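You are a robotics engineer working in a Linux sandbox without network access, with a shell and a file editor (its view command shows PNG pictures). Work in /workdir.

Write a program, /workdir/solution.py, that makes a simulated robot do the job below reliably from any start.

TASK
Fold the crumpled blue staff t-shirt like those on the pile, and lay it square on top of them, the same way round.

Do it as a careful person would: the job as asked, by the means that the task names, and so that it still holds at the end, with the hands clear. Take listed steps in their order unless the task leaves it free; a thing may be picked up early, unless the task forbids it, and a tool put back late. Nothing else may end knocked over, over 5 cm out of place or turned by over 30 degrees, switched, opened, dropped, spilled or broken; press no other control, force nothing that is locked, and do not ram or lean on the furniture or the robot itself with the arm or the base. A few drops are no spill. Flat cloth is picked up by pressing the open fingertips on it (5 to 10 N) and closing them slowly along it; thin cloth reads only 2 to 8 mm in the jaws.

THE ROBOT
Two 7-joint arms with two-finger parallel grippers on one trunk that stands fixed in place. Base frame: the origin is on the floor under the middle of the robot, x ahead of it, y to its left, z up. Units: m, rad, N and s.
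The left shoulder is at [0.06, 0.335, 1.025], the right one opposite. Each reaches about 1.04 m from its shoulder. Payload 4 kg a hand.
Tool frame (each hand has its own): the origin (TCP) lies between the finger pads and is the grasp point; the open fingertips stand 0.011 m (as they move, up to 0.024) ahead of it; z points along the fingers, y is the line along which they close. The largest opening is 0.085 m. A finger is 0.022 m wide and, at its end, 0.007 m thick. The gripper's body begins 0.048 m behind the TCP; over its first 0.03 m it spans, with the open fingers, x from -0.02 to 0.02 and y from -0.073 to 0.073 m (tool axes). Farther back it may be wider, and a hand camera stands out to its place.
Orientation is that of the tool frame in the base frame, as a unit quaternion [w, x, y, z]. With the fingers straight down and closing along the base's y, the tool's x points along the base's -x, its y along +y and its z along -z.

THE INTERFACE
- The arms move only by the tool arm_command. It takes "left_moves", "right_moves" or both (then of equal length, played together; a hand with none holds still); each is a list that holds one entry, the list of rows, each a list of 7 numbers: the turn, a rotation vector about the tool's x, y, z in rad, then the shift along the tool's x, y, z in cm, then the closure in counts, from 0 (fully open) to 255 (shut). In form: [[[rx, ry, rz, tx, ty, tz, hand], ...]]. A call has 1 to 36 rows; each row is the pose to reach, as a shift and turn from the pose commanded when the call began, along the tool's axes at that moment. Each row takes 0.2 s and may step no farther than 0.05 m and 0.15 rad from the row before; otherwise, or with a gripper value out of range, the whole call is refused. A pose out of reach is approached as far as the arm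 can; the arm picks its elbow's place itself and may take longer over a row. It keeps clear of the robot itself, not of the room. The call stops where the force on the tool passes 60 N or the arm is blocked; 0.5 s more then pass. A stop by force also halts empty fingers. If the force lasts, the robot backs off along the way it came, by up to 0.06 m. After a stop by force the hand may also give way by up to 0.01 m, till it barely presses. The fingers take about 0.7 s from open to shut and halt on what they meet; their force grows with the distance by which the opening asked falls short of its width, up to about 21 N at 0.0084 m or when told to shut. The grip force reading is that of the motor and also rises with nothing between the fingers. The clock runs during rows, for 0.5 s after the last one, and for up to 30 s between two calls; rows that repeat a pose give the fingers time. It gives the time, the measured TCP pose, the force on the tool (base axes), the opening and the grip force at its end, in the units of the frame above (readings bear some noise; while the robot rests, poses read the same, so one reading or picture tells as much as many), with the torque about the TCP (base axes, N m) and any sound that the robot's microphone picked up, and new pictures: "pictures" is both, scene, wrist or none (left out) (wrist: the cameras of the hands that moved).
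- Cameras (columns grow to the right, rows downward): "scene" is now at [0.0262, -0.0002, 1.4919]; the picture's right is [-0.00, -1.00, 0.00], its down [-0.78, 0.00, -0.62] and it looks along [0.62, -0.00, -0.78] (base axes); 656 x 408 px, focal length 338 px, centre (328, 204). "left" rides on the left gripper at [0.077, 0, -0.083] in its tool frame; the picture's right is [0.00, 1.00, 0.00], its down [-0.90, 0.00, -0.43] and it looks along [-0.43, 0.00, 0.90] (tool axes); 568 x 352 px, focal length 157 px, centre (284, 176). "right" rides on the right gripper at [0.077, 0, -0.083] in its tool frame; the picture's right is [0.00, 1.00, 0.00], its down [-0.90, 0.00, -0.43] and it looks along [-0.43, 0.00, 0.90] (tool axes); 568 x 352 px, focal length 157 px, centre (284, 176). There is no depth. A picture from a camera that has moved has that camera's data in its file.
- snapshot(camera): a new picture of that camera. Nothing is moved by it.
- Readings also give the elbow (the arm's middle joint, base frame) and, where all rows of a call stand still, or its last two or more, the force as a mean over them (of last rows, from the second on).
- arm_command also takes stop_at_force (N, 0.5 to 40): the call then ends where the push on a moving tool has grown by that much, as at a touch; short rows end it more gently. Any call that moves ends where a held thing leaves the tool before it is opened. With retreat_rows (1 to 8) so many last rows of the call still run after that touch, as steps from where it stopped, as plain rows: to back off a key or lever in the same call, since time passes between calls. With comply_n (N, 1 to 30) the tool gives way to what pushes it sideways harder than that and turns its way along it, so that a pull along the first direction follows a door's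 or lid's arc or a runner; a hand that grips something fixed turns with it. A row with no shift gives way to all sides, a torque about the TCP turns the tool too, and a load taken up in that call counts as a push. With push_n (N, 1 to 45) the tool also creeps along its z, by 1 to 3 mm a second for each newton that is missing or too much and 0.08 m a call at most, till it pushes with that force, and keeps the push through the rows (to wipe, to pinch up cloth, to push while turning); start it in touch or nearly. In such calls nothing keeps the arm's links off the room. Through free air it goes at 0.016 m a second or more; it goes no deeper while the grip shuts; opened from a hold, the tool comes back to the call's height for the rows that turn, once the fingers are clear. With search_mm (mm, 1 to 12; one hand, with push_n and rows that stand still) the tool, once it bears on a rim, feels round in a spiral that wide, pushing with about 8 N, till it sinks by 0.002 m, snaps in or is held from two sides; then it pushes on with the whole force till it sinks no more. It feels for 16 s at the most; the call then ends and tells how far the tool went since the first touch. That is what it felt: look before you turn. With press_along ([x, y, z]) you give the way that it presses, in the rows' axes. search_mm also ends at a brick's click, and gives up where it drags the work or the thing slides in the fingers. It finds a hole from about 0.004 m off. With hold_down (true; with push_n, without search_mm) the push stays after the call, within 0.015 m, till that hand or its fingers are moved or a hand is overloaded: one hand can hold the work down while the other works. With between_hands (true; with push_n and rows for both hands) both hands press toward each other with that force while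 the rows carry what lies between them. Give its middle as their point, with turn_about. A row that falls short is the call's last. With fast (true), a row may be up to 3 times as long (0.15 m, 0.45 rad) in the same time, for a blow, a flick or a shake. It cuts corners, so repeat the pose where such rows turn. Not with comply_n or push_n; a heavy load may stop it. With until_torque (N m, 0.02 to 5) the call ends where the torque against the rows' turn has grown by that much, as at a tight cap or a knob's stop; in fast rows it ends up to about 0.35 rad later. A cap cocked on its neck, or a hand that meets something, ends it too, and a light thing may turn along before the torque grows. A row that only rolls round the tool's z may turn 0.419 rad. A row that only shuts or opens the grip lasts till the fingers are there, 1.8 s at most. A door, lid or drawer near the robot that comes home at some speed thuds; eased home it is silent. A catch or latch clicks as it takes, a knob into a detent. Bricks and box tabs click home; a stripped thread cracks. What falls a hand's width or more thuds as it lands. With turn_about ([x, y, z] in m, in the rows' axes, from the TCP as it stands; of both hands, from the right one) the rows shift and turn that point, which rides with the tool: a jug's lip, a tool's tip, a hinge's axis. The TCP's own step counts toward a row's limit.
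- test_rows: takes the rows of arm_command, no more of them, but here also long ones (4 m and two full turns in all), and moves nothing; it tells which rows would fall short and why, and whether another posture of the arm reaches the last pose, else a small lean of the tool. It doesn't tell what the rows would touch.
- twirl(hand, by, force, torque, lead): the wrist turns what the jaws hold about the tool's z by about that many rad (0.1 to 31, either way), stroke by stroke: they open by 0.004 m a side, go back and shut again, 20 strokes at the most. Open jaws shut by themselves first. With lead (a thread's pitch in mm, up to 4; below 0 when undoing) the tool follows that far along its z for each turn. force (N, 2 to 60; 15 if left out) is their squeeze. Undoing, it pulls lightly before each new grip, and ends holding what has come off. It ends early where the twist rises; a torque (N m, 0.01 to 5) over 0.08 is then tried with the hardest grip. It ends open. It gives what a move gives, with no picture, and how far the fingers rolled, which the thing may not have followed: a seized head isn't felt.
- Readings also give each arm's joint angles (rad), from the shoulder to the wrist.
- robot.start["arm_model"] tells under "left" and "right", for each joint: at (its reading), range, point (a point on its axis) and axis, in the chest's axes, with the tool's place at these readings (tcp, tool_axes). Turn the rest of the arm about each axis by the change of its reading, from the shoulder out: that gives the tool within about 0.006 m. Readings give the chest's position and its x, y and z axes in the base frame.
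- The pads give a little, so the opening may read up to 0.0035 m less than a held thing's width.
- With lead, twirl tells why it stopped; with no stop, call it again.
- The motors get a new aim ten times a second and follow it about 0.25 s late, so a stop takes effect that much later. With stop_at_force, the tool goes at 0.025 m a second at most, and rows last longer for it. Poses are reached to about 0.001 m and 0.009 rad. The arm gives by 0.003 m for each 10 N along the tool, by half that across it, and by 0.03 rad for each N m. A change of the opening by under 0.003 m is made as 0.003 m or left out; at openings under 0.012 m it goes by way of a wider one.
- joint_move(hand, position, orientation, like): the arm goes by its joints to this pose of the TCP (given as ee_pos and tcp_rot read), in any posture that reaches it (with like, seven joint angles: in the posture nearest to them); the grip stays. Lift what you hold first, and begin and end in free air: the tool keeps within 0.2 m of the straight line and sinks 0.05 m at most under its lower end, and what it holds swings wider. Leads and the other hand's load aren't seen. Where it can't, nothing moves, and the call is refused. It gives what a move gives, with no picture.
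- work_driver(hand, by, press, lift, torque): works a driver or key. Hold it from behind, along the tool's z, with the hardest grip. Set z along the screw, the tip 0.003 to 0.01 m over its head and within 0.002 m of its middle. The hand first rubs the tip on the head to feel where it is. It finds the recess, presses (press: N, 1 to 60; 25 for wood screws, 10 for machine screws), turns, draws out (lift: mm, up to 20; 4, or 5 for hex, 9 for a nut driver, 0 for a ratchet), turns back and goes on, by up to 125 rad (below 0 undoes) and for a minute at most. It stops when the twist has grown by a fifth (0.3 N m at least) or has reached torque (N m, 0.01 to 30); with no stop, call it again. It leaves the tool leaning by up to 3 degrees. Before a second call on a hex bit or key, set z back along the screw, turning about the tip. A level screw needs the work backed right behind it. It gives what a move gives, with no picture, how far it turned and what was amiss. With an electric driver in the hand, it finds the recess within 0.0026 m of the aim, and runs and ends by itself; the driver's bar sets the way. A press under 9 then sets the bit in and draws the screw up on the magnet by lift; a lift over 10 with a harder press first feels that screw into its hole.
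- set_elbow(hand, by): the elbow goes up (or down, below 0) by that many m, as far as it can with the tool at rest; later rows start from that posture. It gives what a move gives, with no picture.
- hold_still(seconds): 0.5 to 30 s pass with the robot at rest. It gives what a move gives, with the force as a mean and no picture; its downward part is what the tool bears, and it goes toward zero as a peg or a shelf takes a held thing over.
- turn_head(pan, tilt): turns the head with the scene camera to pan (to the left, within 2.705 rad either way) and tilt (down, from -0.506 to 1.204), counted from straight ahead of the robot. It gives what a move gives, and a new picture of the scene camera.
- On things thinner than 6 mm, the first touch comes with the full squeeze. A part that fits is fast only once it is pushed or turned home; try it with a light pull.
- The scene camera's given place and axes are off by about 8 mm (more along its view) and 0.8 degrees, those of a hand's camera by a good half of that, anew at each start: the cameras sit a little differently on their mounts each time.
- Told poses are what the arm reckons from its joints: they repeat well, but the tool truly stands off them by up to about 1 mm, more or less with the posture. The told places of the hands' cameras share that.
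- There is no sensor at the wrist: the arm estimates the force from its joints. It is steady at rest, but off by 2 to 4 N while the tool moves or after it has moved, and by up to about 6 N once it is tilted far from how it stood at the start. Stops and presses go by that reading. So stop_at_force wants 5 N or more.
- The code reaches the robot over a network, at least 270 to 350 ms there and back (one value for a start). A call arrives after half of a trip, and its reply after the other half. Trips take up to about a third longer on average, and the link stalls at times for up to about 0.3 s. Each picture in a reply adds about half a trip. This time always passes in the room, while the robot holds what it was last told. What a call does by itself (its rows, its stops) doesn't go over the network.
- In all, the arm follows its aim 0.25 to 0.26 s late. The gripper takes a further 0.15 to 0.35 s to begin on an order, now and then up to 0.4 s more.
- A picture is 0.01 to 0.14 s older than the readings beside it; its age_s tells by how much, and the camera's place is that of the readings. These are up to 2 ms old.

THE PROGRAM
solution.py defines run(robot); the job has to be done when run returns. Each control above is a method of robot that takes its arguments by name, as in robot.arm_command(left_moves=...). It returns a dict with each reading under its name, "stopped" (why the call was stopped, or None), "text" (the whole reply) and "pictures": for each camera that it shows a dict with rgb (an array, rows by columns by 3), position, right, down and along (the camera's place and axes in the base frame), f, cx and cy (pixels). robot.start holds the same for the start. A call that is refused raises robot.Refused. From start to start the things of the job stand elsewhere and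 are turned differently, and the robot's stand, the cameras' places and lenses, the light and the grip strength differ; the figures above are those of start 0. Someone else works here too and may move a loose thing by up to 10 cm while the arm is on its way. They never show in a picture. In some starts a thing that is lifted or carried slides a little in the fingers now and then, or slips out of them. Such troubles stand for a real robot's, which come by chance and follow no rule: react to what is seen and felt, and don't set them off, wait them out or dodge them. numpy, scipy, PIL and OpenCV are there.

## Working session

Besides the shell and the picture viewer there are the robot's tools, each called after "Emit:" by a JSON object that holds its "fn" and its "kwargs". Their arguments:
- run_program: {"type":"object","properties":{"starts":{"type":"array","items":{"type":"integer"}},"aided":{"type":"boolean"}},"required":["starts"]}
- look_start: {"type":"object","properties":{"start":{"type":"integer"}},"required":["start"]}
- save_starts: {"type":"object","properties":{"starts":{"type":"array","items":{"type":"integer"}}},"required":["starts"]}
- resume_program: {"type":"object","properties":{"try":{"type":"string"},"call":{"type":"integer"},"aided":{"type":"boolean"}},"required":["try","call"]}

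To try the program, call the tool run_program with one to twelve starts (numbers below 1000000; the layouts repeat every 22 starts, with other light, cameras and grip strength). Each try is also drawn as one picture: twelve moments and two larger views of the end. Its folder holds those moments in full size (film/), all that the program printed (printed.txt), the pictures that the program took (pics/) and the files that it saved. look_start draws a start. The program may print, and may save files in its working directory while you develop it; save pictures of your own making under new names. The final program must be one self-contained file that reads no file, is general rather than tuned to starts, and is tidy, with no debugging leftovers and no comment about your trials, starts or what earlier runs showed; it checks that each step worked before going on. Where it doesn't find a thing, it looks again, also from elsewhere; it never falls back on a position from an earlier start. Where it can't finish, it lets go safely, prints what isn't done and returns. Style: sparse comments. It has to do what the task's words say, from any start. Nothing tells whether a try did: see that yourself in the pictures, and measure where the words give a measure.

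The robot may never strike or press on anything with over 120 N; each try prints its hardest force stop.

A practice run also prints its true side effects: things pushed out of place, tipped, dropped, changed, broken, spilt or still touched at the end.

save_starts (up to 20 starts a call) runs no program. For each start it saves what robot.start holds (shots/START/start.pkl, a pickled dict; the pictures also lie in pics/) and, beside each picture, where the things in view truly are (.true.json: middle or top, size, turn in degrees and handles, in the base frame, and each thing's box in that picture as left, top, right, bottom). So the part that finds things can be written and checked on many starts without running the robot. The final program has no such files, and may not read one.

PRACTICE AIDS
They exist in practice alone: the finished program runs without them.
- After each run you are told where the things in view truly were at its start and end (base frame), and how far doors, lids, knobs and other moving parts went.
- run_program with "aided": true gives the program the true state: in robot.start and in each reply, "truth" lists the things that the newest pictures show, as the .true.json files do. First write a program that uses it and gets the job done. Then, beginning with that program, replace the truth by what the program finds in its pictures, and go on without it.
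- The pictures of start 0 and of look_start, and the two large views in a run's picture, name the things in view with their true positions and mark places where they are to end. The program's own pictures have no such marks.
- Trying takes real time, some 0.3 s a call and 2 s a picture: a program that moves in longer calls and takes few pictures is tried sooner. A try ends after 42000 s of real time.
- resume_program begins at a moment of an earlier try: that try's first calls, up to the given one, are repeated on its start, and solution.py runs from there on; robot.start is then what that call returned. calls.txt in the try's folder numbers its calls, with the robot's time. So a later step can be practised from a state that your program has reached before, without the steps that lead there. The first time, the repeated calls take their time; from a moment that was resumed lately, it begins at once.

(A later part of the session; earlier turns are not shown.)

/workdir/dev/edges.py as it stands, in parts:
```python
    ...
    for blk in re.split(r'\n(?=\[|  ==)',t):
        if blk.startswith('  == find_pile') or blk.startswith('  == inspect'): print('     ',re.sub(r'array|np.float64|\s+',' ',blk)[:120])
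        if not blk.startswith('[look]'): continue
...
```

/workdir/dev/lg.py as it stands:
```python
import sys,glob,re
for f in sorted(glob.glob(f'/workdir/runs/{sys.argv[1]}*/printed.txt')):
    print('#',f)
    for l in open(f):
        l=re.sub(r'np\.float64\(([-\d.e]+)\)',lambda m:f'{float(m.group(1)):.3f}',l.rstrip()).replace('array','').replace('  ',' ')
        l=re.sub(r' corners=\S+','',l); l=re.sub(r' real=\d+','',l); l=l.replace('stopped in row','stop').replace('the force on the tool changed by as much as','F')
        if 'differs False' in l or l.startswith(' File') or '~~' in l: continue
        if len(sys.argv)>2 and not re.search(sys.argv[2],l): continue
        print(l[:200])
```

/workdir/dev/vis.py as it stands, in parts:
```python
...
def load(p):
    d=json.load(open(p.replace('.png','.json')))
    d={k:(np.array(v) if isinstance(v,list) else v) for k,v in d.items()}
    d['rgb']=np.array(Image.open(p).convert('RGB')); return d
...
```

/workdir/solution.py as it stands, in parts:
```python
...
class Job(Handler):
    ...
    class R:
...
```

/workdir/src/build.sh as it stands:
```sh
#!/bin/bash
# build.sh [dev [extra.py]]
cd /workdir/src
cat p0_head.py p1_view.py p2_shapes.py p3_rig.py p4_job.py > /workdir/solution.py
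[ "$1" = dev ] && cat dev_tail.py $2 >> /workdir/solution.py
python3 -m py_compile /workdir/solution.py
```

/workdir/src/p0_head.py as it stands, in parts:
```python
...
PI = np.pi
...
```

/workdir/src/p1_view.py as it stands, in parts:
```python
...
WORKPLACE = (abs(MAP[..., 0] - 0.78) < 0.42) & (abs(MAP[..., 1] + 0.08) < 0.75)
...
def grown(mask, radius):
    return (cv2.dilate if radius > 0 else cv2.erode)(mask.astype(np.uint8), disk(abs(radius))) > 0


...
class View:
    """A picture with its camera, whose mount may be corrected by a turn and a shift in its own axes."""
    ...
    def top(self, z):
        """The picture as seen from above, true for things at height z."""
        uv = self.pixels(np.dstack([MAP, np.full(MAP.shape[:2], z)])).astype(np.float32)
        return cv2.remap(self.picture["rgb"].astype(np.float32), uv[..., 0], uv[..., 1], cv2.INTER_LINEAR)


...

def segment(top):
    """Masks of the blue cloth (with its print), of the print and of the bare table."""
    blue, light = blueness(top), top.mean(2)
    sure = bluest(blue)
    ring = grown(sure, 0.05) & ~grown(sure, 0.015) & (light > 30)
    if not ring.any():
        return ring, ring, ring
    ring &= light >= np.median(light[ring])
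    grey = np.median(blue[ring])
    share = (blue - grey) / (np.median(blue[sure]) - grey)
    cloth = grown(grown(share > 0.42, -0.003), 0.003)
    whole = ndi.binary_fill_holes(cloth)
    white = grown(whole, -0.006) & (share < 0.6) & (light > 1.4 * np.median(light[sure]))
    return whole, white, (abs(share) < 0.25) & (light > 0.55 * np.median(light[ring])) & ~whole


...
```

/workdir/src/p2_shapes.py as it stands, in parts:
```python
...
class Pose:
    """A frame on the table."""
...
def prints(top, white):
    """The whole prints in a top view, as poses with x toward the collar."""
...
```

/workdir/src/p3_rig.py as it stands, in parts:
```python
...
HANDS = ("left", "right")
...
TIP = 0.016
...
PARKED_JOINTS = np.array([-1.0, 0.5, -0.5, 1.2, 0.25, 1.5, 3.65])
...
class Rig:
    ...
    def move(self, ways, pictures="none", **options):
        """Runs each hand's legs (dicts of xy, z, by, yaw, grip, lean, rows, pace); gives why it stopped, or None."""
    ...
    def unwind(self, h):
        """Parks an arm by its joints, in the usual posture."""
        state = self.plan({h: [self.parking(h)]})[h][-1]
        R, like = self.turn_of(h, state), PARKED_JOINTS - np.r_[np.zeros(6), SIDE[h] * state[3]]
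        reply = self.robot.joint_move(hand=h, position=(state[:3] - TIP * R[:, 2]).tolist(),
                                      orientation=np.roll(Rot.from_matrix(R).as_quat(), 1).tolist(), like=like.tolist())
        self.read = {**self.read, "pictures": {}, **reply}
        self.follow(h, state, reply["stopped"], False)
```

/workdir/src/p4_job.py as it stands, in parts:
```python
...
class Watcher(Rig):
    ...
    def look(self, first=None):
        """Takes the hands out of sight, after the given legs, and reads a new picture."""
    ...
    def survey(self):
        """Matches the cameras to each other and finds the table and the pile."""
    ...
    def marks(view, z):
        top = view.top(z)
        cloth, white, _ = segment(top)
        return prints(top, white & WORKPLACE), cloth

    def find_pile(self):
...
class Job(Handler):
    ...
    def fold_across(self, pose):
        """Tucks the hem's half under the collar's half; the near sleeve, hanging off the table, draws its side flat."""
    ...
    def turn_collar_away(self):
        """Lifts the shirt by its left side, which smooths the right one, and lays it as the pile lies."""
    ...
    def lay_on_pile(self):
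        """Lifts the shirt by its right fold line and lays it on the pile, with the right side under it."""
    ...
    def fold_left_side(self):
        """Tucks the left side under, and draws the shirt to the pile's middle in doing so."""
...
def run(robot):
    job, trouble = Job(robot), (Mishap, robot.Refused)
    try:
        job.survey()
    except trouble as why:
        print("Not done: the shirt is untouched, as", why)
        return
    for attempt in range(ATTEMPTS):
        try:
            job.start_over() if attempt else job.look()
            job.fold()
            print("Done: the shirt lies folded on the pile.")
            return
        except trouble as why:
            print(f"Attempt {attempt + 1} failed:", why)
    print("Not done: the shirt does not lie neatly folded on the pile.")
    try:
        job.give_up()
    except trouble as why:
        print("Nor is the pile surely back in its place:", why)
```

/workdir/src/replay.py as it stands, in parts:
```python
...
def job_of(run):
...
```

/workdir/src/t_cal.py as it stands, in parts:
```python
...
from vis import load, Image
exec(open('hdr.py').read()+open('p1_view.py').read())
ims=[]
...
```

```bash
cd /workdir/src; python3 - <<'E'
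def edit(f,*pairs):
    s=open(f).read()
    for a,b in pairs:
        assert s.count(a)==1,(a,s.count(a))
        s=s.replace(a,b)
    open(f,'w').write(s)
edit('p1_view.py',('''def segment(top):
    """Masks of the blue cloth (with its print), of the print and of the bare table."""''','''def segment(top, bridge=0.0):
    """Masks of the blue cloth (with its print), of the print and of the bare table. A print at the cloth's edge needs a bridge."""'''),
('whole = ndi.binary_fill_holes(cloth)','whole = ndi.binary_fill_holes(grown(grown(cloth, bridge), -bridge))'))
edit('p4_job.py',('''        return prints(top, white & WORKPLACE), cloth
''','''        return prints(top, white & WORKPLACE) or prints(top, segment(top, 0.03)[1] & WORKPLACE), cloth
'''))
E
cat > t_mk.py <<'E'
from replay import *
for run,pics in (('042_start48',range(181,185)),('042_start44',None),('042_start52',None),('042_start61',None)):
    run='/workdir/runs/'+run; j=job_of(run)
    for f in sorted(glob.glob(run+'/pics/*_right.png')):
        n=int(f.split('/')[-1][:3])
        if n<10 or (pics and n not in pics): continue
        v=View('right',load(f),j.mounts['right']); top=v.top(j.pile_top+0.015)
        show=lambda ms:[(m.origin,round(np.degrees(m.angle),1)) for m in ms]
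        print(run[-7:],n,show(prints(top,segment(top)[1]&WORKPLACE)),show(prints(top,segment(top,0.03)[1]&WORKPLACE)))
E
python3 t_mk.py | sed 's/np.float64//g; s/array//g'; cd ..; for r in 036 037 038 042; do python3 dev/lg.py $r '^ == (mark|find_pile)|Attempt' | awk '/^#/{printf "\n%s: ", $2} /find_pile/{p=$0} /Attempt/{printf " [fail] "; n=0} /mark/{ if ($0 ~ /-0\.2[0-9]*\]/ && n==0) {printf "%s | %s ;", p, $0; n=1} } /^#/{n=0}'; done | sed 's/== find_pile None//g; s/\/workdir\/runs\///; s/\/printed.txt//'
```

```text
start48 181 [] [(([ 0.672, -0.259]), (-2.8))]
start48 182 [] [(([ 0.672, -0.26 ]), (-4.0))]
start48 183 [] [(([ 0.67, -0.26]), (-4.1))]
start48 184 [(([ 0.672, -0.256]), (-2.6))] [(([ 0.672, -0.256]), (-2.6))]
start44 98 [(([ 0.653, -0.24 ]), (-2.0))] [(([ 0.653, -0.24 ]), (-2.0))]
start44 99 [(([ 0.65 , -0.243]), (-2.5))] [(([ 0.65 , -0.243]), (-2.5))]
start44 100 [(([ 0.65, -0.24]), (-2.4))] [(([ 0.65, -0.24]), (-2.4))]
start44 101 [(([ 0.653, -0.238]), (-2.2))] [(([ 0.653, -0.238]), (-2.2))]
start44 109 [(([ 0.653, -0.188]), (-0.4))] [(([ 0.653, -0.188]), (-0.4))]
start44 110 [(([ 0.651, -0.191]), (-0.9))] [(([ 0.651, -0.191]), (-0.9))]
start44 111 [(([ 0.649, -0.187]), (-0.2))] [(([ 0.649, -0.187]), (-0.2))]
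start44 112 [(([ 0.653, -0.185]), (-0.1))] [(([ 0.653, -0.185]), (-0.1))]
start44 142 [(([ 0.653, -0.188]), (0.2))] [(([ 0.653, -0.188]), (0.2))]
start44 143 [(([ 0.651, -0.191]), (0.2))] [(([ 0.651, -0.191]), (0.2))]
start44 144 [(([ 0.65 , -0.187]), (0.2))] [(([ 0.65 , -0.187]), (0.2))]
start44 145 [(([ 0.653, -0.185]), (0.6))] [(([ 0.653, -0.185]), (0.6))]
start44 152 [(([ 0.66 , -0.495]), (-2.7))] [(([ 0.66 , -0.495]), (-2.7))]
start52 68 [(([ 0.655, -0.229]), (0.6))] [(([ 0.655, -0.229]), (0.6))]
start52 69 [(([ 0.653, -0.231]), (-0.4))] [(([ 0.653, -0.231]), (-0.4))]
start52 70 [(([ 0.653, -0.229]), (-1.1))] [(([ 0.653, -0.229]), (-1.1))]
start52 71 [(([ 0.654, -0.228]), (0.7))] [(([ 0.654, -0.228]), (0.7))]
start52 79 [(([ 0.665, -0.196]), (0.7))] [(([ 0.665, -0.196]), (0.7))]
start52 80 [(([ 0.661, -0.2  ]), (-0.2))] [(([ 0.661, -0.2  ]), (-0.2))]
start52 81 [(([ 0.659, -0.193]), (-0.9))] [(([ 0.659, -0.193]), (-0.9))]
start52 82 [(([ 0.665, -0.193]), (0.5))] [(([ 0.665, -0.193]), (0.5))]
start52 113 [(([ 0.664, -0.195]), (-0.3))] [(([ 0.664, -0.195]), (-0.3))]
start52 114 [(([ 0.662, -0.198]), (-0.5))] [(([ 0.662, -0.198]), (-0.5))]
start52 116 [(([ 0.66 , -0.193]), (0.1))] [(([ 0.66 , -0.193]), (0.1))]
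start52 117 [(([ 0.664, -0.193]), (-0.2))] [(([ 0.664, -0.193]), (-0.2))]
start52 123 [(([ 0.671, -0.558]), (-1.4))] [(([ 0.671, -0.558]), (-1.4))]
start61 71 [(([ 0.656, -0.224]), (1.5))] [(([ 0.656, -0.224]), (1.5))]
start61 72 [(([ 0.655, -0.228]), (1.0))] [(([ 0.655, -0.228]), (1.0))]
start61 73 [(([ 0.655, -0.225]), (-0.3))] [(([ 0.655, -0.225]), (-0.3))]
start61 74 [(([ 0.657, -0.223]), (1.6))] [(([ 0.657, -0.223]), (1.6))]
start61 82 [(([ 0.66 , -0.191]), (1.4))] [(([ 0.66 , -0.191]), (1.4))]
start61 83 [(([ 0.658, -0.197]), (1.9))] [(([ 0.658, -0.197]), (1.9))]
start61 84 [(([ 0.655, -0.191]), (1.6))] [(([ 0.655, -0.191]), (1.6))]
start61 85 [(([ 0.66 , -0.188]), (1.5))] [(([ 0.66 , -0.188]), (1.5))]
start61 116 [(([ 0.661, -0.193]), (0.3))] [(([ 0.661, -0.193]), (0.3))]
start61 117 [(([ 0.659, -0.199]), (0.5))] [(([ 0.659, -0.199]), (0.5))]
start61 119 [(([ 0.657, -0.193]), (0.3))] [(([ 0.657, -0.193]), (0.3))]
start61 120 [(([ 0.661, -0.19 ]), (0.3))] [(([ 0.661, -0.19 ]), (0.3))]
start61 126 [(([ 0.669, -0.505]), (-2.6))] [(([ 0.669, -0.505]), (-2.6))]

036_start1:   (([ 0.706, -0.181]), 0.000) |  == mark (([ 0.664, -0.226]), 0.400) ;
036_start3:   (([ 0.707, -0.184]), -0.100) |  == mark (([ 0.661, -0.229]), -0.700) ;
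036_start7:   (([ 0.703, -0.184]), 0.400) |  == mark (([ 0.654, -0.223]), -1.200) ;
036_start9:   (([ 0.711, -0.183]), -0.600) |  == mark (([ 0.664, -0.225]), -1.400) ;
037_start22:   (([ 0.705, -0.183]), 0.200) |  == mark (([ 0.665, -0.229]), -0.600) ;
037_start24: 
037_start27:   (([ 0.706, -0.182]), -0.000) |  == mark (([ 0.649, -0.242]), 0.100) ;
037_start28:   (([ 0.705, -0.183]), 0.200) |  == mark (([ 0.663, -0.217]), -0.100) ;
037_start30:   (([ 0.707, -0.184]), -0.600) |  == mark (([ 0.657, -0.227]), -1.900) ;
037_start35:   (([ 0.705, -0.184]), 0.300) |  == mark (([ 0.657, -0.222]), -0.300) ;
038_start11:   (([ 0.7 , -0.182]), 0.700) |  == mark (([ 0.654, -0.232]), -2.000) ;
038_start12:   (([ 0.703, -0.182]), 0.500) |  == mark (([ 0.654, -0.229]), -1.100) ;
038_start14:  [fail]   (([ 0.7 , -0.185]), -0.300) |  == mark (([ 0.651, -0.222]), 0.300) ;
038_start15: 
038_start16: 
038_start17:  [fail]   (([ 0.701, -0.18 ]), 0.400) |  == mark (([ 0.666, -0.227]), -1.600) ;
042_start44:   (([ 0.7 , -0.182]), 0.600) |  == mark (([ 0.653, -0.236]), -2.000) ;
042_start48:  [fail]  [fail]  [fail]  [fail]  [fail]  [fail] 
042_start50: 
042_start52:   (([ 0.703, -0.184]), -0.300) |  == mark (([ 0.655, -0.225]), 0.600) ;
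042_start54:  [fail]  [fail]  [fail]  [fail]  [fail]  [fail] 
042_start61: 
```

```bash
cd /workdir/src; cat > extra.py <<'E'

def run(robot):
    global DEV_PICS
    DEV_PICS = False
    job = Job(robot)
    job.survey()
    job.look()
    if abs(robot.start['left_joint angles'][0]) > 2 or robot.start['left_joint angles'][6] < 0: return
    up = 0.07
    job.table += up; job.pile_top += up
    job.pile = Pose((0.705, -0.184), 0)
    job.holds = lambda h: True
    job.gap = lambda h: 0.008
    job.differs = lambda p: False
    job.press = lambda hands, closure, push, rows=2: job.move({h: [dict(grip=closure)] for h in hands})
    job.check_smooth = lambda *a: None
    job.check_pile = lambda: None
    job.stretch = lambda m: None
    job.fold_drop = 0.135
    for q1, q3, q5 in ((-0.7, -0.1, 0.05), (-1.0, -0.5, 0.25), (-1.2, -0.9, 0.45)):
        print('=========', q3)
        PARKED_JOINTS[[0, 2, 4]] = q1, q3, q5
        def reset():
            for h in HANDS: job.unwind(h)
        reset(); print('-- C-')
        job.fold_across(Pose([0.742, -0.18], np.radians(-92)))
        reset(); print('-- C+')
        job.fold_across(Pose([0.742, 0.428], np.radians(89)))
        reset(); print('-- S')
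        job.measure_fold = lambda: Pose((0.65, 0.144), PI / 2)
        job.turn_collar_away()
        reset(); print('-- A')
        job.measure_fold = lambda: Pose((0.65, 0.222), 0.02)
        job.lay_on_pile()
        reset(); print('-- B')
        job.mark = lambda *a: (Pose((0.655, -0.23), -0.02), None)
        job.fold_left_side()
E
./build.sh dev extra.py
```

```text
(no output)
```

Emit:
{"fn": "run_program", "kwargs": {"starts": [54,50,72,94], "aided": true}}

```text
start 54: the program ran to its end; ended at 508 s after 153 calls; force stops 0; side effects: none; picture: runs/045_start54/film.png
truly, at the start (base frame, m): blue staff t-shirt middle [0.67, 0.052, 0.761], its own corners (two of the hem, then the upper outer ends) [[0.589, -0.052, 0.742], [0.594, -0.086, 0.742], [0.546, 0.15, 0.742], [0.624, 0.276, 0.747]], the middle of its top edge [0.757, 0.217, 0.745], 27% lying open
truly, at the end (base frame, m): blue staff t-shirt middle [0.67, 0.052, 0.761], its own corners (two of the hem, then the upper outer ends) [[0.589, -0.052, 0.742], [0.594, -0.086, 0.742], [0.546, 0.15, 0.742], [0.624, 0.276, 0.747]], the middle of its top edge [0.757, 0.217, 0.745], 27% lying open; folded blue t-shirt middle [0.71, -0.504, 0.769], turned -89.0 degrees
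 -0.272  0.91 ] e=1/4 F=[ 1.  3. -2.] g=8.0 ql=[0.8,0.9,-0.4,1.2,1.1,0.8,-1.8] qr=[-0.0,1.1,-0.6,0.5,0.6,1.4,-0.2]
[lay] t=472.8 real=301  | l [ 0.554 -0.329  0.871] e=2/6 F=[-0.  2.  2.] g=8.0 | r [ 0.803 -0.326  0.871] e=1/2 F=[ 1.  2. -2.] g=8.0 ql=[0.9,1.1,-0.4,1.0,1.1,0.8,-1.7] qr=[-0.1,1.2,-0.7,0.4,0.6,1.4,-0.2]
[look] t=480.4 real=305  | l [0.479 0.618 1.049] e=3/5 F=[1. 1. 1.] g=8.0 | r [ 0.421 -0.681  1.05 ] e=1/3 F=[ 0.  1. -2.] g=8.0 ql=[-1.0,0.6,-0.9,1.1,0.5,1.6,0.3] qr=[-1.2,0.6,-0.9,1.2,0.4,1.6,0.4]
      corners=[[0.733,-0.26,0.749],[0.7,0.295,0.783],[0.533,0.174,0.751],[0.664,-0.289,0.754]] top_z=0.801 own_corners=[[0.589,-0.052,0.742],[0.594,-0.086,0.742],[0.546,0.15,0.742],[0.624,0.276,0.747]] lies_open=0.27 neck=[0.757,0.217,0.745]
      pile [0.71, -0.504, 0.769] -89.0
-- B
[grab] t=488.4 real=310  | l [ 0.555 -0.084  0.95 ] e=0/6 F=[0. 0. 2.] g=8.0 | r [ 0.797 -0.089  0.95 ] e=0/4 F=[1. 2. 1.] g=8.0 ql=[0.6,0.7,-0.5,1.5,1.1,1.0,-1.6] qr=[0.2,1.1,-0.6,0.5,0.6,1.4,-0.5]
[grab] t=490.8 real=311  | l [ 0.554 -0.084  0.864] e=1/1 F=[0. 1. 1.] g=8.0 | r [ 0.797 -0.089  0.861] e=0/2 F=[ 1.  2. -1.] g=8.0 ql=[0.7,0.8,-0.5,1.6,1.3,0.9,-1.8] qr=[0.2,1.2,-0.6,0.5,0.7,1.3,-0.6]
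[<lambda>] t=492.6 real=312  | l [ 0.554 -0.084  0.864] e=1/1 F=[0. 1. 1.] g=8.0 | r [ 0.797 -0.089  0.862] e=1/2 F=[ 1.  2. -1.] g=8.0 ql=[0.7,0.8,-0.5,1.6,1.3,0.9,-1.8] qr=[0.2,1.2,-0.6,0.5,0.7,1.3,-0.6]
[lift] t=496.3 real=314  | l [ 0.553 -0.281  1.096] e=2/2 F=[0. 2. 1.] g=8.0 | r [ 0.804 -0.28   1.094] e=2/2 F=[-1.  2. -2.] g=8.0 ql=[0.8,0.8,-0.7,0.9,1.0,1.0,-1.4] qr=[-0.1,0.9,-0.7,0.5,0.6,1.4,-0.2]
[lay] t=499.4 real=316  | l [ 0.554 -0.117  0.91 ] e=1/5 F=[0. 0. 2.] g=8.0 | r [ 0.803 -0.116  0.91 ] e=1/4 F=[ 0.  2. -0.] g=8.0 ql=[0.7,0.8,-0.5,1.4,1.2,1.0,-1.7] qr=[0.2,1.1,-0.6,0.5,0.6,1.3,-0.4]
[lay] t=501.0 real=317  | l [ 0.554 -0.066  0.876] e=1/6 F=[ 0. -0.  0.] g=8.0 | r [ 0.803 -0.066  0.876] e=1/1 F=[-1.  2. -1.] g=8.0 ql=[0.7,0.7,-0.4,1.6,1.3,0.8,-1.8] qr=[0.2,1.2,-0.6,0.5,0.6,1.3,-0.5]
[look] t=507.8 real=321  | l [0.48  0.619 1.05 ] e=1/6 F=[2. 1. 1.] g=8.0 | r [ 0.421 -0.68   1.05 ] e=1/3 F=[-1.  2.  2.] g=8.0 ql=[-1.0,0.6,-0.7,1.1,0.3,1.5,0.4] qr=[-1.2,0.6,-0.9,1.2,0.5,1.6,0.4]
      corners=[[0.733,-0.26,0.749],[0.7,0.295,0.783],[0.533,0.174,0.751],[0.664,-0.289,0.754]] top_z=0.801 own_corners=[[0.589,-0.052,0.742],[0.594,-0.086,0.742],[0.546,0.15,0.742],[0.624,0.276,0.747]] lies_open=0.27 neck=[0.757,0.217,0.745]
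      pile [0.71, -0.504, 0.769] -89.0

start 50: the program ran to its end; ended at 47 s after 9 calls; force stops 0; side effects: none; picture: runs/045_start50/film.png
truly, at the start (base frame, m): blue staff t-shirt middle [0.671, 0.152, 0.761], its own corners (two of the hem, then the upper outer ends) [[0.572, 0.064, 0.742], [0.571, 0.031, 0.742], [0.567, 0.271, 0.742], [0.667, 0.381, 0.747]], the middle of its top edge [0.787, 0.298, 0.745], 27% lying open
truly, at the end (base frame, m): blue staff t-shirt middle [0.671, 0.152, 0.761], its own corners (two of the hem, then the upper outer ends) [[0.572, 0.064, 0.742], [0.571, 0.031, 0.742], [0.567, 0.271, 0.742], [0.667, 0.381, 0.747]], the middle of its top edge [0.787, 0.298, 0.745], 27% lying open
[survey] t=24.2 real=14  | l [0.64  0.16  1.041] e=1/3 F=[-0.  1.  0.] g=85.1 | r [ 0.659 -0.42   1.04 ] e=1/6 F=[-1. -0.  1.] g=85.1 ql=[0.1,0.9,-0.8,0.7,0.6,1.8,2.6] qr=[-0.4,0.9,-0.8,0.6,0.6,1.8,3.1]
[survey] t=31.3 real=18  | l [0.64 0.16 1.04] e=1/2 F=[0. 2. 1.] g=85.1 | r [ 0.66 -0.42  1.04] e=1/3 F=[2. 1. 0.] g=85.1 ql=[0.2,0.8,-0.3,0.7,0.2,1.7,-0.4] qr=[-0.2,0.8,-0.2,0.7,0.2,1.7,0.1]
[survey] t=35.9 real=21  | l [0.481 0.619 1.05 ] e=1/5 F=[ 1.  1. -0.] g=85.1 | r [ 0.42 -0.68  1.05] e=0/2 F=[ 0. -0. -0.] g=85.1 ql=[-0.9,0.6,-0.6,1.1,0.3,1.5,2.0] qr=[-1.1,0.5,-0.6,1.2,0.3,1.5,2.1]
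  == differs False 
[feel_table] t=41.5 real=26  | l [0.665 0.448 0.776] e=0/0 F=[0. 1. 0.] g=0.0 ql=[-0.4,1.0,-0.5,1.1,0.5,1.1,1.5]
[feel_table] t=43.8 real=27 stopped in row 7 (left hand): the force on the tool changed by as much as was asked; the c | l [0.665 0.448 0.748] e=0/2 F=[-0.  0.  1.] g=0.0 ql=[-0.4,1.1,-0.5,1.1,0.5,1.0,1.5]
  == find_pile None (array([ 0.706, -0.402]), np.float64(1.3))
  == survey None (np.float64(0.740900032009635), np.float64(0.7721332823209213), np.float64(0.48250000000000004), np.float64(0.6074999999999999))
[look] t=46.8 real=30  | l [0.48  0.619 1.05 ] e=1/7 F=[1. 1. 0.] g=0.0 | r [ 0.42 -0.68  1.05] e=0/2 F=[-1.  0.  1.] g=85.1 ql=[-0.9,0.5,-0.6,1.1,0.3,1.5,2.0] qr=[-1.1,0.5,-0.6,1.2,0.3,1.5,2.1]
      corners=[[0.676,-0.166,0.749],[0.746,0.386,0.783],[0.559,0.297,0.751],[0.602,-0.182,0.754]] top_z=0.801 own_corners=[[0.572,0.064,0.742],[0.571,0.031,0.742],[0.567,0.271,0.742],[0.667,0.381,0.747]] lies_open=0.27 neck=[0.787,0.298,0.745]

start 72: the program ran to its end; ended at 41 s after 9 calls; force stops 0; side effects: none; picture: runs/045_start72/film.png
truly, at the start (base frame, m): blue staff t-shirt middle [0.671, 0.152, 0.761], its own corners (two of the hem, then the upper outer ends) [[0.572, 0.064, 0.742], [0.571, 0.031, 0.742], [0.567, 0.271, 0.742], [0.667, 0.381, 0.747]], the middle of its top edge [0.787, 0.298, 0.745], 27% lying open; folded blue t-shirt middle [0.71, -0.404, 0.769], turned -89.0 degrees; folded blue t-shirt middle [0.716, -0.412, 0.749], turned -91.0 degrees
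truly, at the end (base frame, m): blue staff t-shirt middle [0.671, 0.152, 0.761], its own corners (two of the hem, then the upper outer ends) [[0.572, 0.064, 0.742], [0.571, 0.031, 0.742], [0.567, 0.271, 0.742], [0.667, 0.381, 0.747]], the middle of its top edge [0.787, 0.298, 0.745], 27% lying open
[survey] t=18.7 real=11  | l [0.64  0.161 1.04 ] e=1/5 F=[-0.  2.  0.] g=85.3 | r [ 0.66 -0.42  1.04] e=0/3 F=[-0. -1. -0.] g=85.3 ql=[0.1,0.9,-0.8,0.7,0.6,1.8,2.6] qr=[-0.4,0.9,-0.8,0.6,0.6,1.8,3.1]
[survey] t=25.9 real=15  | l [0.64 0.16 1.04] e=0/3 F=[2. 3. 2.] g=85.3 | r [ 0.66 -0.42  1.04] e=0/3 F=[-0. -1. -0.] g=85.3 ql=[0.2,0.8,-0.2,0.7,0.2,1.7,-0.4] qr=[-0.2,0.8,-0.2,0.7,0.2,1.7,0.1]
[survey] t=30.0 real=17  | l [0.479 0.621 1.05 ] e=1/4 F=[0. 1. 2.] g=85.3 | r [ 0.42 -0.68  1.05] e=1/4 F=[ 0. -1. -0.] g=85.3 ql=[-0.9,0.6,-0.6,1.1,0.3,1.5,2.0] qr=[-1.1,0.5,-0.6,1.2,0.3,1.5,2.1]
  == differs False 
[feel_table] t=34.7 real=22  | l [0.658 0.442 0.78 ] e=1/3 F=[0. 2. 2.] g=0.0 ql=[-0.4,1.0,-0.5,1.2,0.5,1.1,1.5]
[feel_table] t=37.3 real=23 stopped in row 9 (left hand): the force on the tool changed by as much as was asked; the c | l [0.657 0.443 0.748] e=0/3 F=[0. 2. 4.] g=0.0 ql=[-0.4,1.1,-0.5,1.2,0.5,1.0,1.5]
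  == find_pile None (array([ 0.707, -0.403]), np.float64(1.5))
  == survey None (np.float64(0.7408000320095709), np.float64(0.7744065855591151), np.float64(0.48000000000000004), np.float64(0.605))
[look] t=41.0 real=26  | l [0.481 0.619 1.05 ] e=1/3 F=[1. 4. 1.] g=0.0 | r [ 0.42  -0.68   1.049] e=1/4 F=[-1. -0.  0.] g=85.3 ql=[-0.9,0.6,-0.6,1.1,0.3,1.5,2.0] qr=[-1.1,0.5,-0.6,1.2,0.3,1.5,2.1]
      corners=[[0.676,-0.166,0.749],[0.746,0.386,0.783],[0.559,0.297,0.751],[0.602,-0.182,0.754]] top_z=0.801 own_corners=[[0.572,0.064,0.742],[0.571,0.031,0.742],[0.567,0.271,0.742],[0.667,0.381,0.747]] lies_open=0.27 neck=[0.787,0.298,0.745]

start 94: the program ran to its end; ended at 47 s after 9 calls; force stops 0; side effects: none; picture: runs/045_start94/film.png
truly, at the start (base frame, m): blue staff t-shirt middle [0.671, 0.152, 0.761], its own corners (two of the hem, then the upper outer ends) [[0.572, 0.065, 0.742], [0.571, 0.031, 0.742], [0.567, 0.271, 0.742], [0.667, 0.381, 0.747]], the middle of its top edge [0.787, 0.299, 0.745], 27% lying open
truly, at the end (base frame, m): blue staff t-shirt middle [0.671, 0.152, 0.761], its own corners (two of the hem, then the upper outer ends) [[0.572, 0.065, 0.742], [0.571, 0.031, 0.742], [0.567, 0.271, 0.742], [0.667, 0.381, 0.747]], the middle of its top edge [0.787, 0.299, 0.745], 27% lying open
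[survey] t=23.9 real=14  | l [0.64  0.161 1.041] e=1/4 F=[-1. -1. -2.] g=85.3 | r [ 0.66  -0.419  1.04 ] e=1/7 F=[ 0. -0.  1.] g=85.3 ql=[0.1,0.9,-0.8,0.7,0.6,1.8,2.6] qr=[-0.4,0.9,-0.8,0.6,0.6,1.8,3.1]
[survey] t=31.2 real=18  | l [0.64 0.16 1.04] e=0/4 F=[ 1.  2. -2.] g=85.3 | r [ 0.66 -0.42  1.04] e=0/3 F=[2. 0. 1.] g=85.3 ql=[0.2,0.8,-0.2,0.7,0.2,1.7,-0.4] qr=[-0.2,0.8,-0.2,0.7,0.2,1.7,0.1]
[survey] t=35.1 real=20  | l [0.48  0.62  1.051] e=1/8 F=[-1. -0. -1.] g=85.3 | r [ 0.42 -0.68  1.05] e=1/7 F=[2. 0. 0.] g=85.3 ql=[-0.9,0.6,-0.6,1.1,0.3,1.5,2.0] qr=[-1.1,0.5,-0.6,1.2,0.3,1.5,2.1]
  == differs False 
[feel_table] t=39.9 real=25  | l [0.658 0.442 0.78 ] e=0/2 F=[ 2. -0. -1.] g=0.0 ql=[-0.4,1.0,-0.5,1.2,0.5,1.1,1.5]
[feel_table] t=42.4 real=26 stopped in row 8 (left hand): the force on the tool changed by as much as was asked; the c | l [0.657 0.442 0.748] e=0/0 F=[ 0. -0.  1.] g=0.0 ql=[-0.4,1.0,-0.5,1.2,0.5,1.0,1.5]
  == find_pile None (array([ 0.709, -0.403]), np.float64(1.1))
  == survey None (np.float64(0.741), np.float64(0.7752657716576872), np.float64(0.48500000000000004), np.float64(0.6074999999999999))
[look] t=46.3 real=29  | l [0.481 0.62  1.049] e=1/0 F=[-0. -1. -2.] g=0.0 | r [ 0.42  -0.68   1.051] e=1/3 F=[-0. -1.  2.] g=85.3 ql=[-0.9,0.6,-0.6,1.1,0.3,1.5,2.0] qr=[-1.1,0.5,-0.6,1.2,0.3,1.5,2.1]
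      corners=[[0.676,-0.166,0.749],[0.746,0.386,0.783],[0.559,0.297,0.751],[0.602,-0.181,0.754]] top_z=0.801 own_corners=[[0.572,0.065,0.742],[0.571,0.031,0.742],[0.567,0.271,0.742],[0.667,0.381,0.747]] lies_open=0.27 neck=[0.787,0.299,0.745]
```

```bash
cd /workdir; sed -E 's/real=[0-9]+//; s/ F=\[[^]]*\] g=[0-9.]+//g; s/  +/ /g' runs/045_start54/printed.txt | grep -v -E 'corners|pile \[|cross_spots' | cut -c1-190 | grep -E '^=|^--|SAID|TEXT|e=[2-9][0-9]/|stop|short|survey|look'
```

```text
[survey] t=11.6 | l [0.64 0.16 1.04] e=1/3 | r [ 0.66 -0.419 1.04 ] e=1/2 ql=[0.1,0.9,-0.8,0.7,0.6,1.8,2.6] qr=[-0.4,0.9,-0.8,0.6,0.6,1.8,3.1]
[survey] t=18.0 | l [0.64 0.16 1.04] e=1/2 | r [ 0.66 -0.419 1.04 ] e=1/4 ql=[0.2,0.8,-0.2,0.7,0.2,1.7,-0.4] qr=[-0.2,0.8,-0.2,0.7,0.2,1.7,0.1]
[survey] t=21.9 | l [0.479 0.621 1.049] e=1/4 | r [ 0.42 -0.68 1.05] e=0/3 ql=[-0.9,0.6,-0.6,1.1,0.3,1.5,2.0] qr=[-1.1,0.5,-0.6,1.2,0.3,1.5,2.1]
[feel_table] t=29.5 stopped in row 8 (left hand): the force on the tool changed by as much as was asked; the c | l [0.673 0.36 0.748] e=0/3 ql=[-0.3,1.1,-0.5,1.2,0.5,1.0,1.3]
 == survey None (np.float64(0.7408000639287194), np.float64(0.7722975421922535), np.float64(0.48000000000000004), np.float64(0.5075000000000001))
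[look] t=32.9 | l [0.48 0.62 1.051] e=1/0 | r [ 0.421 -0.68 1.05 ] e=1/2 ql=[-0.9,0.5,-0.6,1.1,0.3,1.5,2.0] qr=[-1.1,0.5,-0.6,1.2,0.3,1.5,2.1]
========= -0.1
-- C-
[look] t=67.1 | l [0.48 0.619 1.05 ] e=1/4 | r [ 0.42 -0.68 1.049] e=1/3 ql=[-1.0,0.6,-0.8,1.1,0.4,1.6,0.3] qr=[-0.3,0.5,0.8,1.2,-0.4,1.6,1.1]
-- C+
[look] t=104.0 | l [0.481 0.62 1.049] e=1/6 | r [ 0.42 -0.679 1.05 ] e=1/3 ql=[-0.7,0.5,-0.1,1.2,0.1,1.5,0.6] qr=[-0.8,0.5,-0.1,1.2,0.1,1.5,0.7]
-- S
[look] t=138.6 | l [0.48 0.621 1.049] e=1/2 | r [ 0.42 -0.679 1.05 ] e=1/4 ql=[-1.1,0.7,-1.0,1.1,0.6,1.6,0.2] qr=[-0.8,0.5,0.0,1.2,-0.0,1.5,0.8]
-- A
[look] t=172.4 | l [0.48 0.62 1.05] e=0/3 | r [ 0.421 -0.68 1.049] e=1/4 ql=[-0.6,0.5,-0.0,1.2,0.0,1.5,0.6] qr=[-0.9,0.5,-0.3,1.2,0.1,1.5,0.7]
-- B
[look] t=199.8 | l [0.48 0.62 1.05] e=1/3 | r [ 0.421 -0.679 1.05 ] e=1/3 ql=[-0.6,0.5,-0.0,1.2,0.0,1.5,0.6] qr=[-0.8,0.5,-0.1,1.2,0.1,1.5,0.7]
========= -0.5
-- C-
[look] t=232.6 | l [0.48 0.619 1.05 ] e=1/4 | r [ 0.421 -0.679 1.05 ] e=2/4 ql=[-1.0,0.6,-0.7,1.1,0.4,1.5,0.3] qr=[-1.2,0.6,-0.7,1.2,0.4,1.5,0.5]
-- C+
[look] t=262.3 | l [0.481 0.619 1.05 ] e=1/5 | r [ 0.42 -0.679 1.05 ] e=1/3 ql=[-0.9,0.5,-0.5,1.1,0.2,1.5,0.4] qr=[-1.1,0.5,-0.6,1.2,0.3,1.5,0.6]
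-- S
[look] t=295.9 | l [0.48 0.62 1.05] e=0/4 | r [ 0.42 -0.679 1.05 ] e=1/4 ql=[-1.1,0.7,-1.1,1.1,0.6,1.6,0.2] qr=[-1.0,0.5,-0.4,1.2,0.2,1.5,0.6]
-- A
[look] t=329.4 | l [0.48 0.62 1.05] e=0/8 | r [ 0.42 -0.682 1.05 ] e=2/7 ql=[-0.9,0.6,-0.6,1.1,0.3,1.5,0.4] qr=[-1.1,0.5,-0.6,1.2,0.3,1.5,0.6]
-- B
[look] t=354.8 | l [0.479 0.618 1.051] e=2/8 | r [ 0.42 -0.68 1.05] e=1/5 ql=[-0.8,0.5,-0.4,1.1,0.2,1.5,0.5] qr=[-1.1,0.5,-0.6,1.2,0.3,1.5,0.6]
========= -0.9
-- C-
[look] t=385.9 | l [0.48 0.619 1.05 ] e=1/4 | r [ 0.421 -0.679 1.05 ] e=1/4 ql=[-1.0,0.6,-0.8,1.1,0.4,1.6,0.3] qr=[-1.3,0.6,-1.0,1.2,0.5,1.6,0.4]
-- C+
[look] t=414.4 | l [0.481 0.62 1.05 ] e=1/3 | r [ 0.42 -0.679 1.05 ] e=1/4 ql=[-1.0,0.6,-0.8,1.1,0.4,1.6,0.3] qr=[-1.3,0.8,-1.3,1.2,0.8,1.7,0.2]
-- S
[look] t=449.8 | l [0.48 0.619 1.05 ] e=1/3 | r [ 0.419 -0.68 1.05 ] e=1/6 ql=[-1.1,0.7,-1.0,1.1,0.6,1.6,0.2] qr=[-1.2,0.6,-0.7,1.2,0.3,1.5,0.5]
-- A
[look] t=480.4 | l [0.479 0.618 1.049] e=3/5 | r [ 0.421 -0.681 1.05 ] e=1/3 ql=[-1.0,0.6,-0.9,1.1,0.5,1.6,0.3] qr=[-1.2,0.6,-0.9,1.2,0.4,1.6,0.4]
-- B
[look] t=507.8 | l [0.48 0.619 1.05 ] e=1/6 | r [ 0.421 -0.68 1.05 ] e=1/3 ql=[-1.0,0.6,-0.7,1.1,0.3,1.5,0.4] qr=[-1.2,0.6,-0.9,1.2,0.5,1.6,0.4]
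```

```bash
cd /workdir; python3 - <<'E'
import glob,re,json,numpy as np
np.set_printoptions(precision=3,suppress=True,linewidth=200)
for f in sorted(glob.glob('runs/0[34]*/printed.txt')):
    t=open(f).read()
    if 'Done:' not in t: continue
    c=re.findall(r' corners=(\S+) top_z=(\S+) own_corners=(\S+) lies_open=(\S+) neck=(\S+)',t)
    if not c: continue
    k=np.array(json.loads(c[-1][0])); 
    print(f[5:16],k[:,:2].tolist(),c[-1][1],c[-1][3],c[-1][4],'ext',np.ptp(k[:,:2],axis=0))
E
cat src/t_rel.py
```

```text
036_start1/ [[0.882, -0.631], [0.859, -0.354], [0.532, -0.378], [0.539, -0.659]] 0.819 0.3 [0.883,-0.509,0.781] ext [0.35  0.305]
036_start3/ [[0.875, -0.611], [0.858, -0.348], [0.533, -0.363], [0.529, -0.637]] 0.824 0.3 [0.878,-0.491,0.781] ext [0.346 0.289]
036_start7/ [[0.876, -0.618], [0.854, -0.344], [0.527, -0.38], [0.54, -0.64]] 0.823 0.3 [0.881,-0.5,0.782] ext [0.349 0.296]
036_start9/ [[0.871, -0.633], [0.851, -0.351], [0.534, -0.368], [0.533, -0.637]] 0.816 0.3 [0.877,-0.506,0.781] ext [0.338 0.286]
037_start22 [[0.889, -0.587], [0.827, -0.339], [0.521, -0.373], [0.524, -0.647]] 0.823 0.31 [0.876,-0.49,0.781] ext [0.368 0.308]
037_start24 [[0.875, -0.617], [0.819, -0.338], [0.52, -0.38], [0.544, -0.643]] 0.822 0.29 [0.871,-0.494,0.781] ext [0.355 0.305]
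037_start27 [[0.88, -0.623], [0.86, -0.339], [0.535, -0.369], [0.533, -0.655]] 0.815 0.31 [0.892,-0.502,0.783] ext [0.347 0.316]
037_start28 [[0.879, -0.514], [0.861, -0.248], [0.54, -0.27], [0.538, -0.554]] 0.811 0.31 [0.888,-0.405,0.781] ext [0.341 0.306]
037_start30 [[0.871, -0.68], [0.851, -0.395], [0.526, -0.426], [0.532, -0.686]] 0.821 0.3 [0.877,-0.549,0.781] ext [0.345 0.291]
037_start35 [[0.868, -0.673], [0.854, -0.397], [0.533, -0.395], [0.53, -0.676]] 0.819 0.3 [0.878,-0.55,0.781] ext [0.338 0.281]
038_start11 [[0.86, -0.633], [0.87, -0.355], [0.548, -0.356], [0.547, -0.618]] 0.833 0.29 [0.883,-0.511,0.781] ext [0.323 0.278]
038_start12 [[0.853, -0.636], [0.865, -0.359], [0.543, -0.36], [0.528, -0.62]] 0.825 0.29 [0.872,-0.505,0.781] ext [0.337 0.277]
038_start14 [[0.855, -0.557], [0.862, -0.26], [0.54, -0.261], [0.542, -0.534]] 0.821 0.3 [0.874,-0.401,0.781] ext [0.322 0.297]
038_start15 [[0.865, -0.634], [0.861, -0.356], [0.531, -0.355], [0.526, -0.634]] 0.815 0.31 [0.885,-0.524,0.781] ext [0.339 0.279]
038_start16 [[0.865, -0.645], [0.866, -0.355], [0.539, -0.362], [0.531, -0.626]] 0.818 0.3 [0.881,-0.513,0.781] ext [0.335 0.29 ]
038_start17 [[0.861, -0.628], [0.854, -0.359], [0.542, -0.356], [0.522, -0.631]] 0.819 0.3 [0.875,-0.514,0.781] ext [0.339 0.275]
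042_start44 [[0.858, -0.359], [0.542, -0.352], [0.522, -0.628], [0.856, -0.645]] 0.814 0.3 [0.873,-0.51,0.781] ext [0.336 0.293]
042_start52 [[0.864, -0.699], [0.861, -0.422], [0.535, -0.426], [0.518, -0.689]] 0.814 0.3 [0.873,-0.568,0.781] ext [0.346 0.277]
042_start61 [[0.867, -0.378], [0.544, -0.368], [0.528, -0.632], [0.863, -0.648]] 0.812 0.29 [0.874,-0.518,0.781] ext [0.339 0.28 ]
"""t_rel.py runs: overhead look and relief at each stage"""
from t_over import *
import time
F=float(os.environ.get("F",1.7))
def groups(pat):
    for run in sorted(glob.glob(f'/workdir/runs/{pat}*')):
        L=looks([os.path.basename(run)]); gs=[]
        j=job_of(run)
        fs=[f for f in sorted(glob.glob(run+'/pics/*_left.png')+glob.glob(run+'/pics/*_right.png')) if int(os.path.basename(f)[:3])>5 and load(f)['along'][2]<-0.93]
        for f in fs:
            n=int(os.path.basename(f)[:3])
            if gs and n-gs[-1][-1][0]==1: gs[-1].append((n,f))
            else: gs.append([(n,f)])
        for g in gs:
            if len(g)<4: continue
            g=g[-4:]; h=g[0][1][:-4].split('_')[-1]
            views=[View(h,load(f),j.mounts[h]) for n,f in g]
            m=[l for l in L if int(l[0].split()[1][:3])==g[0][0]]
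            if m: yield m[0][0],views,m[0][2],m[0][3],m[0][4],j
if __name__=='__main__':
  rows=[]
  for pat in sys.argv[1:]:
    a,b=[],[]
    for name,views,z,mark,cloth,j in groups(pat):
        g=mark.at(np.stack(np.meshgrid(np.arange(0.27,-0.17,-0.002),np.arange(0.2,-0.2,-0.002),indexing='ij'),-1))
        base=j.table if z<0.77 else j.pile_top
        t0=time.time(); H=relief(views,g,base+np.arange(-0.004,0.066,0.002))-base
        top=views[0].top(z); im=np.dstack([sample(top[...,c],g) for c in range(3)]).clip(0,255).astype(np.uint8)
        a.append(cv2.resize(im,None,fx=F,fy=F)); cv2.putText(a[-1],name.replace('start','s'),(2,12),0,0.45,(255,0,0),1)
        c=cv2.applyColorMap((H/0.06*255).clip(0,255).astype(np.uint8),cv2.COLORMAP_TURBO)[...,::-1]*(0.35+0.65*(sample(cloth,g)>0.5))[...,None]
        b.append(cv2.resize(c.astype(np.uint8),None,fx=F,fy=F))
        zone=H[40:180,45:155]; txt=' '.join(f'{1000*q:.0f}' for q in np.percentile(zone,[5,25,50,75,95,99]))
        cv2.putText(b[-1],txt,(2,int(215*F)),0,0.5,(255,255,255),1); print(name,txt,round(time.time()-t0,1))
    if a: rows+=[np.hstack(a),np.hstack(b)]
  w=max(r.shape[1] for r in rows)
  Image.fromarray(np.vstack([np.pad(r,((0,0),(0,w-r.shape[1]),(0,0))) for r in rows])).save('/workdir/pics/t.png')
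```

```bash
cd /workdir/src; python3 - <<'E'
def edit(f,*pairs):
    s=open(f).read()
    for a,b in pairs:
        assert s.count(a)==1,(a,s.count(a))
        s=s.replace(a,b)
    open(f,'w').write(s)
edit('p3_rig.py',('''        """Parks an arm by its joints, in the usual posture."""''','''        """Parks an arm by its joints in the usual posture, if it can get there; else a later look tries again."""'''),
('''        reply = self.robot.joint_move(hand=h, position=(state[:3] - TIP * R[:, 2]).tolist(),
                                      orientation=np.roll(Rot.from_matrix(R).as_quat(), 1).tolist(), like=like.tolist())
''','''        try:
            reply = self.robot.joint_move(hand=h, position=(state[:3] - TIP * R[:, 2]).tolist(),
                                          orientation=np.roll(Rot.from_matrix(R).as_quat(), 1).tolist(), like=like.tolist())
        except self.robot.Refused:
            return
'''))
edit('p4_job.py',('(Mishap, robot.Refused)','(Mishap, robot.Refused, ValueError)'))
E
./build.sh; cp ../solution.py ../dev/sol_046_clean.py; cd ..; python3 -m pyflakes solution.py 2>&1 | head; awk 'length>130' solution.py | wc -l; awk '{ if (length>m) m=length } END {print m}' solution.py; grep -n -i -E 'truth|debug|pickle|open\(|start [0-9]' solution.py; grep -n '#' solution.py
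```

```text
python3.13: No module named pyflakes
9
145
43:# ---------------------------------------------------------------- pictures
225:# ---------------------------------------------------------------- shapes
227:# The shirt's frame: origin between the collar's peaks, x toward the collar, y to the left of that.
344:# ---------------------------------------------------------------- arms
513:# ---------------------------------------------------------------- seeing the workplace
681:# ---------------------------------------------------------------- handling cloth
683:# Pinches: closure to begin with, push (N) and rows to close in. Only slow fingers take a second layer along.
802:# ---------------------------------------------------------------- the job
```

```bash
cd /workdir; awk 'length>125 {print FILENAME": "FNR": "$0}' src/p*.py; python3 - <<'E'
import ast,re,collections
src=open('solution.py').read()
t=ast.parse(src)
names=set()
for n in ast.walk(t):
    if isinstance(n,(ast.FunctionDef,ast.ClassDef)): names.add(n.name)
    if isinstance(n,ast.Name) and isinstance(n.ctx,ast.Store): names.add(n.id)
    if isinstance(n,ast.Attribute) and isinstance(n.ctx,ast.Store): names.add(n.attr)
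print([n for n in names if len(re.findall(r'\b'+re.escape(n)+r'\b',src))<2])
for f in ast.walk(t):
    if isinstance(f,ast.FunctionDef):
        st={n.id for n in ast.walk(f) if isinstance(n,ast.Name) and isinstance(n.ctx,ast.Store)}|{a.arg for a in f.args.args}
        ld={n.id for n in ast.walk(f) if isinstance(n,ast.Name) and isinstance(n.ctx,ast.Load)}
        if st-ld-{'_','self'}: print(f.name,st-ld-{'_'})
E
```

```text
src/p1_view.py: 92:     """Masks of the blue cloth (with its print), of the print and of the bare table. A print at the cloth's edge needs a bridge."""
src/p1_view.py: 123:         corners = cv2.goodFeaturesToTrack(cv2.GaussianBlur(grey, (0, 0), 1.2), 30, 0.03, 9, mask=near.astype(np.uint8), blockSize=7)
src/p1_view.py: 132:                     fine = [0.5 * (s[0] - s[2]) / (s[0] - 2 * s[1] + s[2] - 1e-9) for s in (score[j, i - 1:i + 2], score[j - 1:j + 2, i])]
src/p1_view.py: 133:                     seen.append([len(spots), k, *views[k].pixels(np.r_[places(np.add([u + i - slack, v + j - slack], fine)), z])])
src/p2_shapes.py: 70:             step = np.linalg.solve(weighted @ J + np.diag([0.3, 0.3, 0.01]), weighted @ ((self.points[k] - points) * n).sum(1))
src/p4_job.py: 185:         ducks = [h for h in spots if any(p[0] - spots[h][0] > 0.15 and abs(p[1] - spots[h][1]) < 0.22 for p in spots.values())]
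src/p4_job.py: 204:             self.move({h: [dict(by=(0, 0, 0.004), grip=opening), dict(z=z + 0.04, grip=opening - 20 * (again + 1) * (h != doubled)),
src/p4_job.py: 243:                 ways[h].append(dict(xy=line.at([SIDE[h] * (half + 0.005 * f), 0]), z=z0 + f * (z - z0), yaw=self.at[h][3] + f * turn,
src/p4_job.py: 376:         self.move({h: [dict(xy=pose.at([d, far * (2 * width - HALF_BODY - 0.03)]), z=z + 0.06, yaw=SIDE[h] * PI, grip=0, lean=(0.6, 0)),
src/p4_job.py: 377:                        dict(z=z, pace=0.02), dict(xy=pose.at([d, far * (HALF_BODY + 0.015)]), pace=0.015)] for h, d in downs.items()})
src/p4_job.py: 429:                 choices.append((a, b, p + q - 3 * min(share, 1 - share) - 2 * (a + b)[0] - 6 * max(0.32 - apart, 0) - 3 * repeat))
src/p4_job.py: 444:         return next((yaw for yaw in yaws if -0.3 < SIDE[h] * yaw < 5.2 and level_lean(h, np.r_[spot, self.table + 0.01], yaw) is not None), None)
src/p4_job.py: 463:             if all(self.on_table(p) and level_lean(h, np.r_[p, self.table + 0.01], yaws[h]) is not None for h, p in spots.items()):
src/p4_job.py: 525:         return Pose(self.pile.at([np.mean(self.side_holds()) - (PRINT_DROP - self.fold_drop) / 2, across]), self.pile.angle + PI)
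[]
largest {'n'}
```

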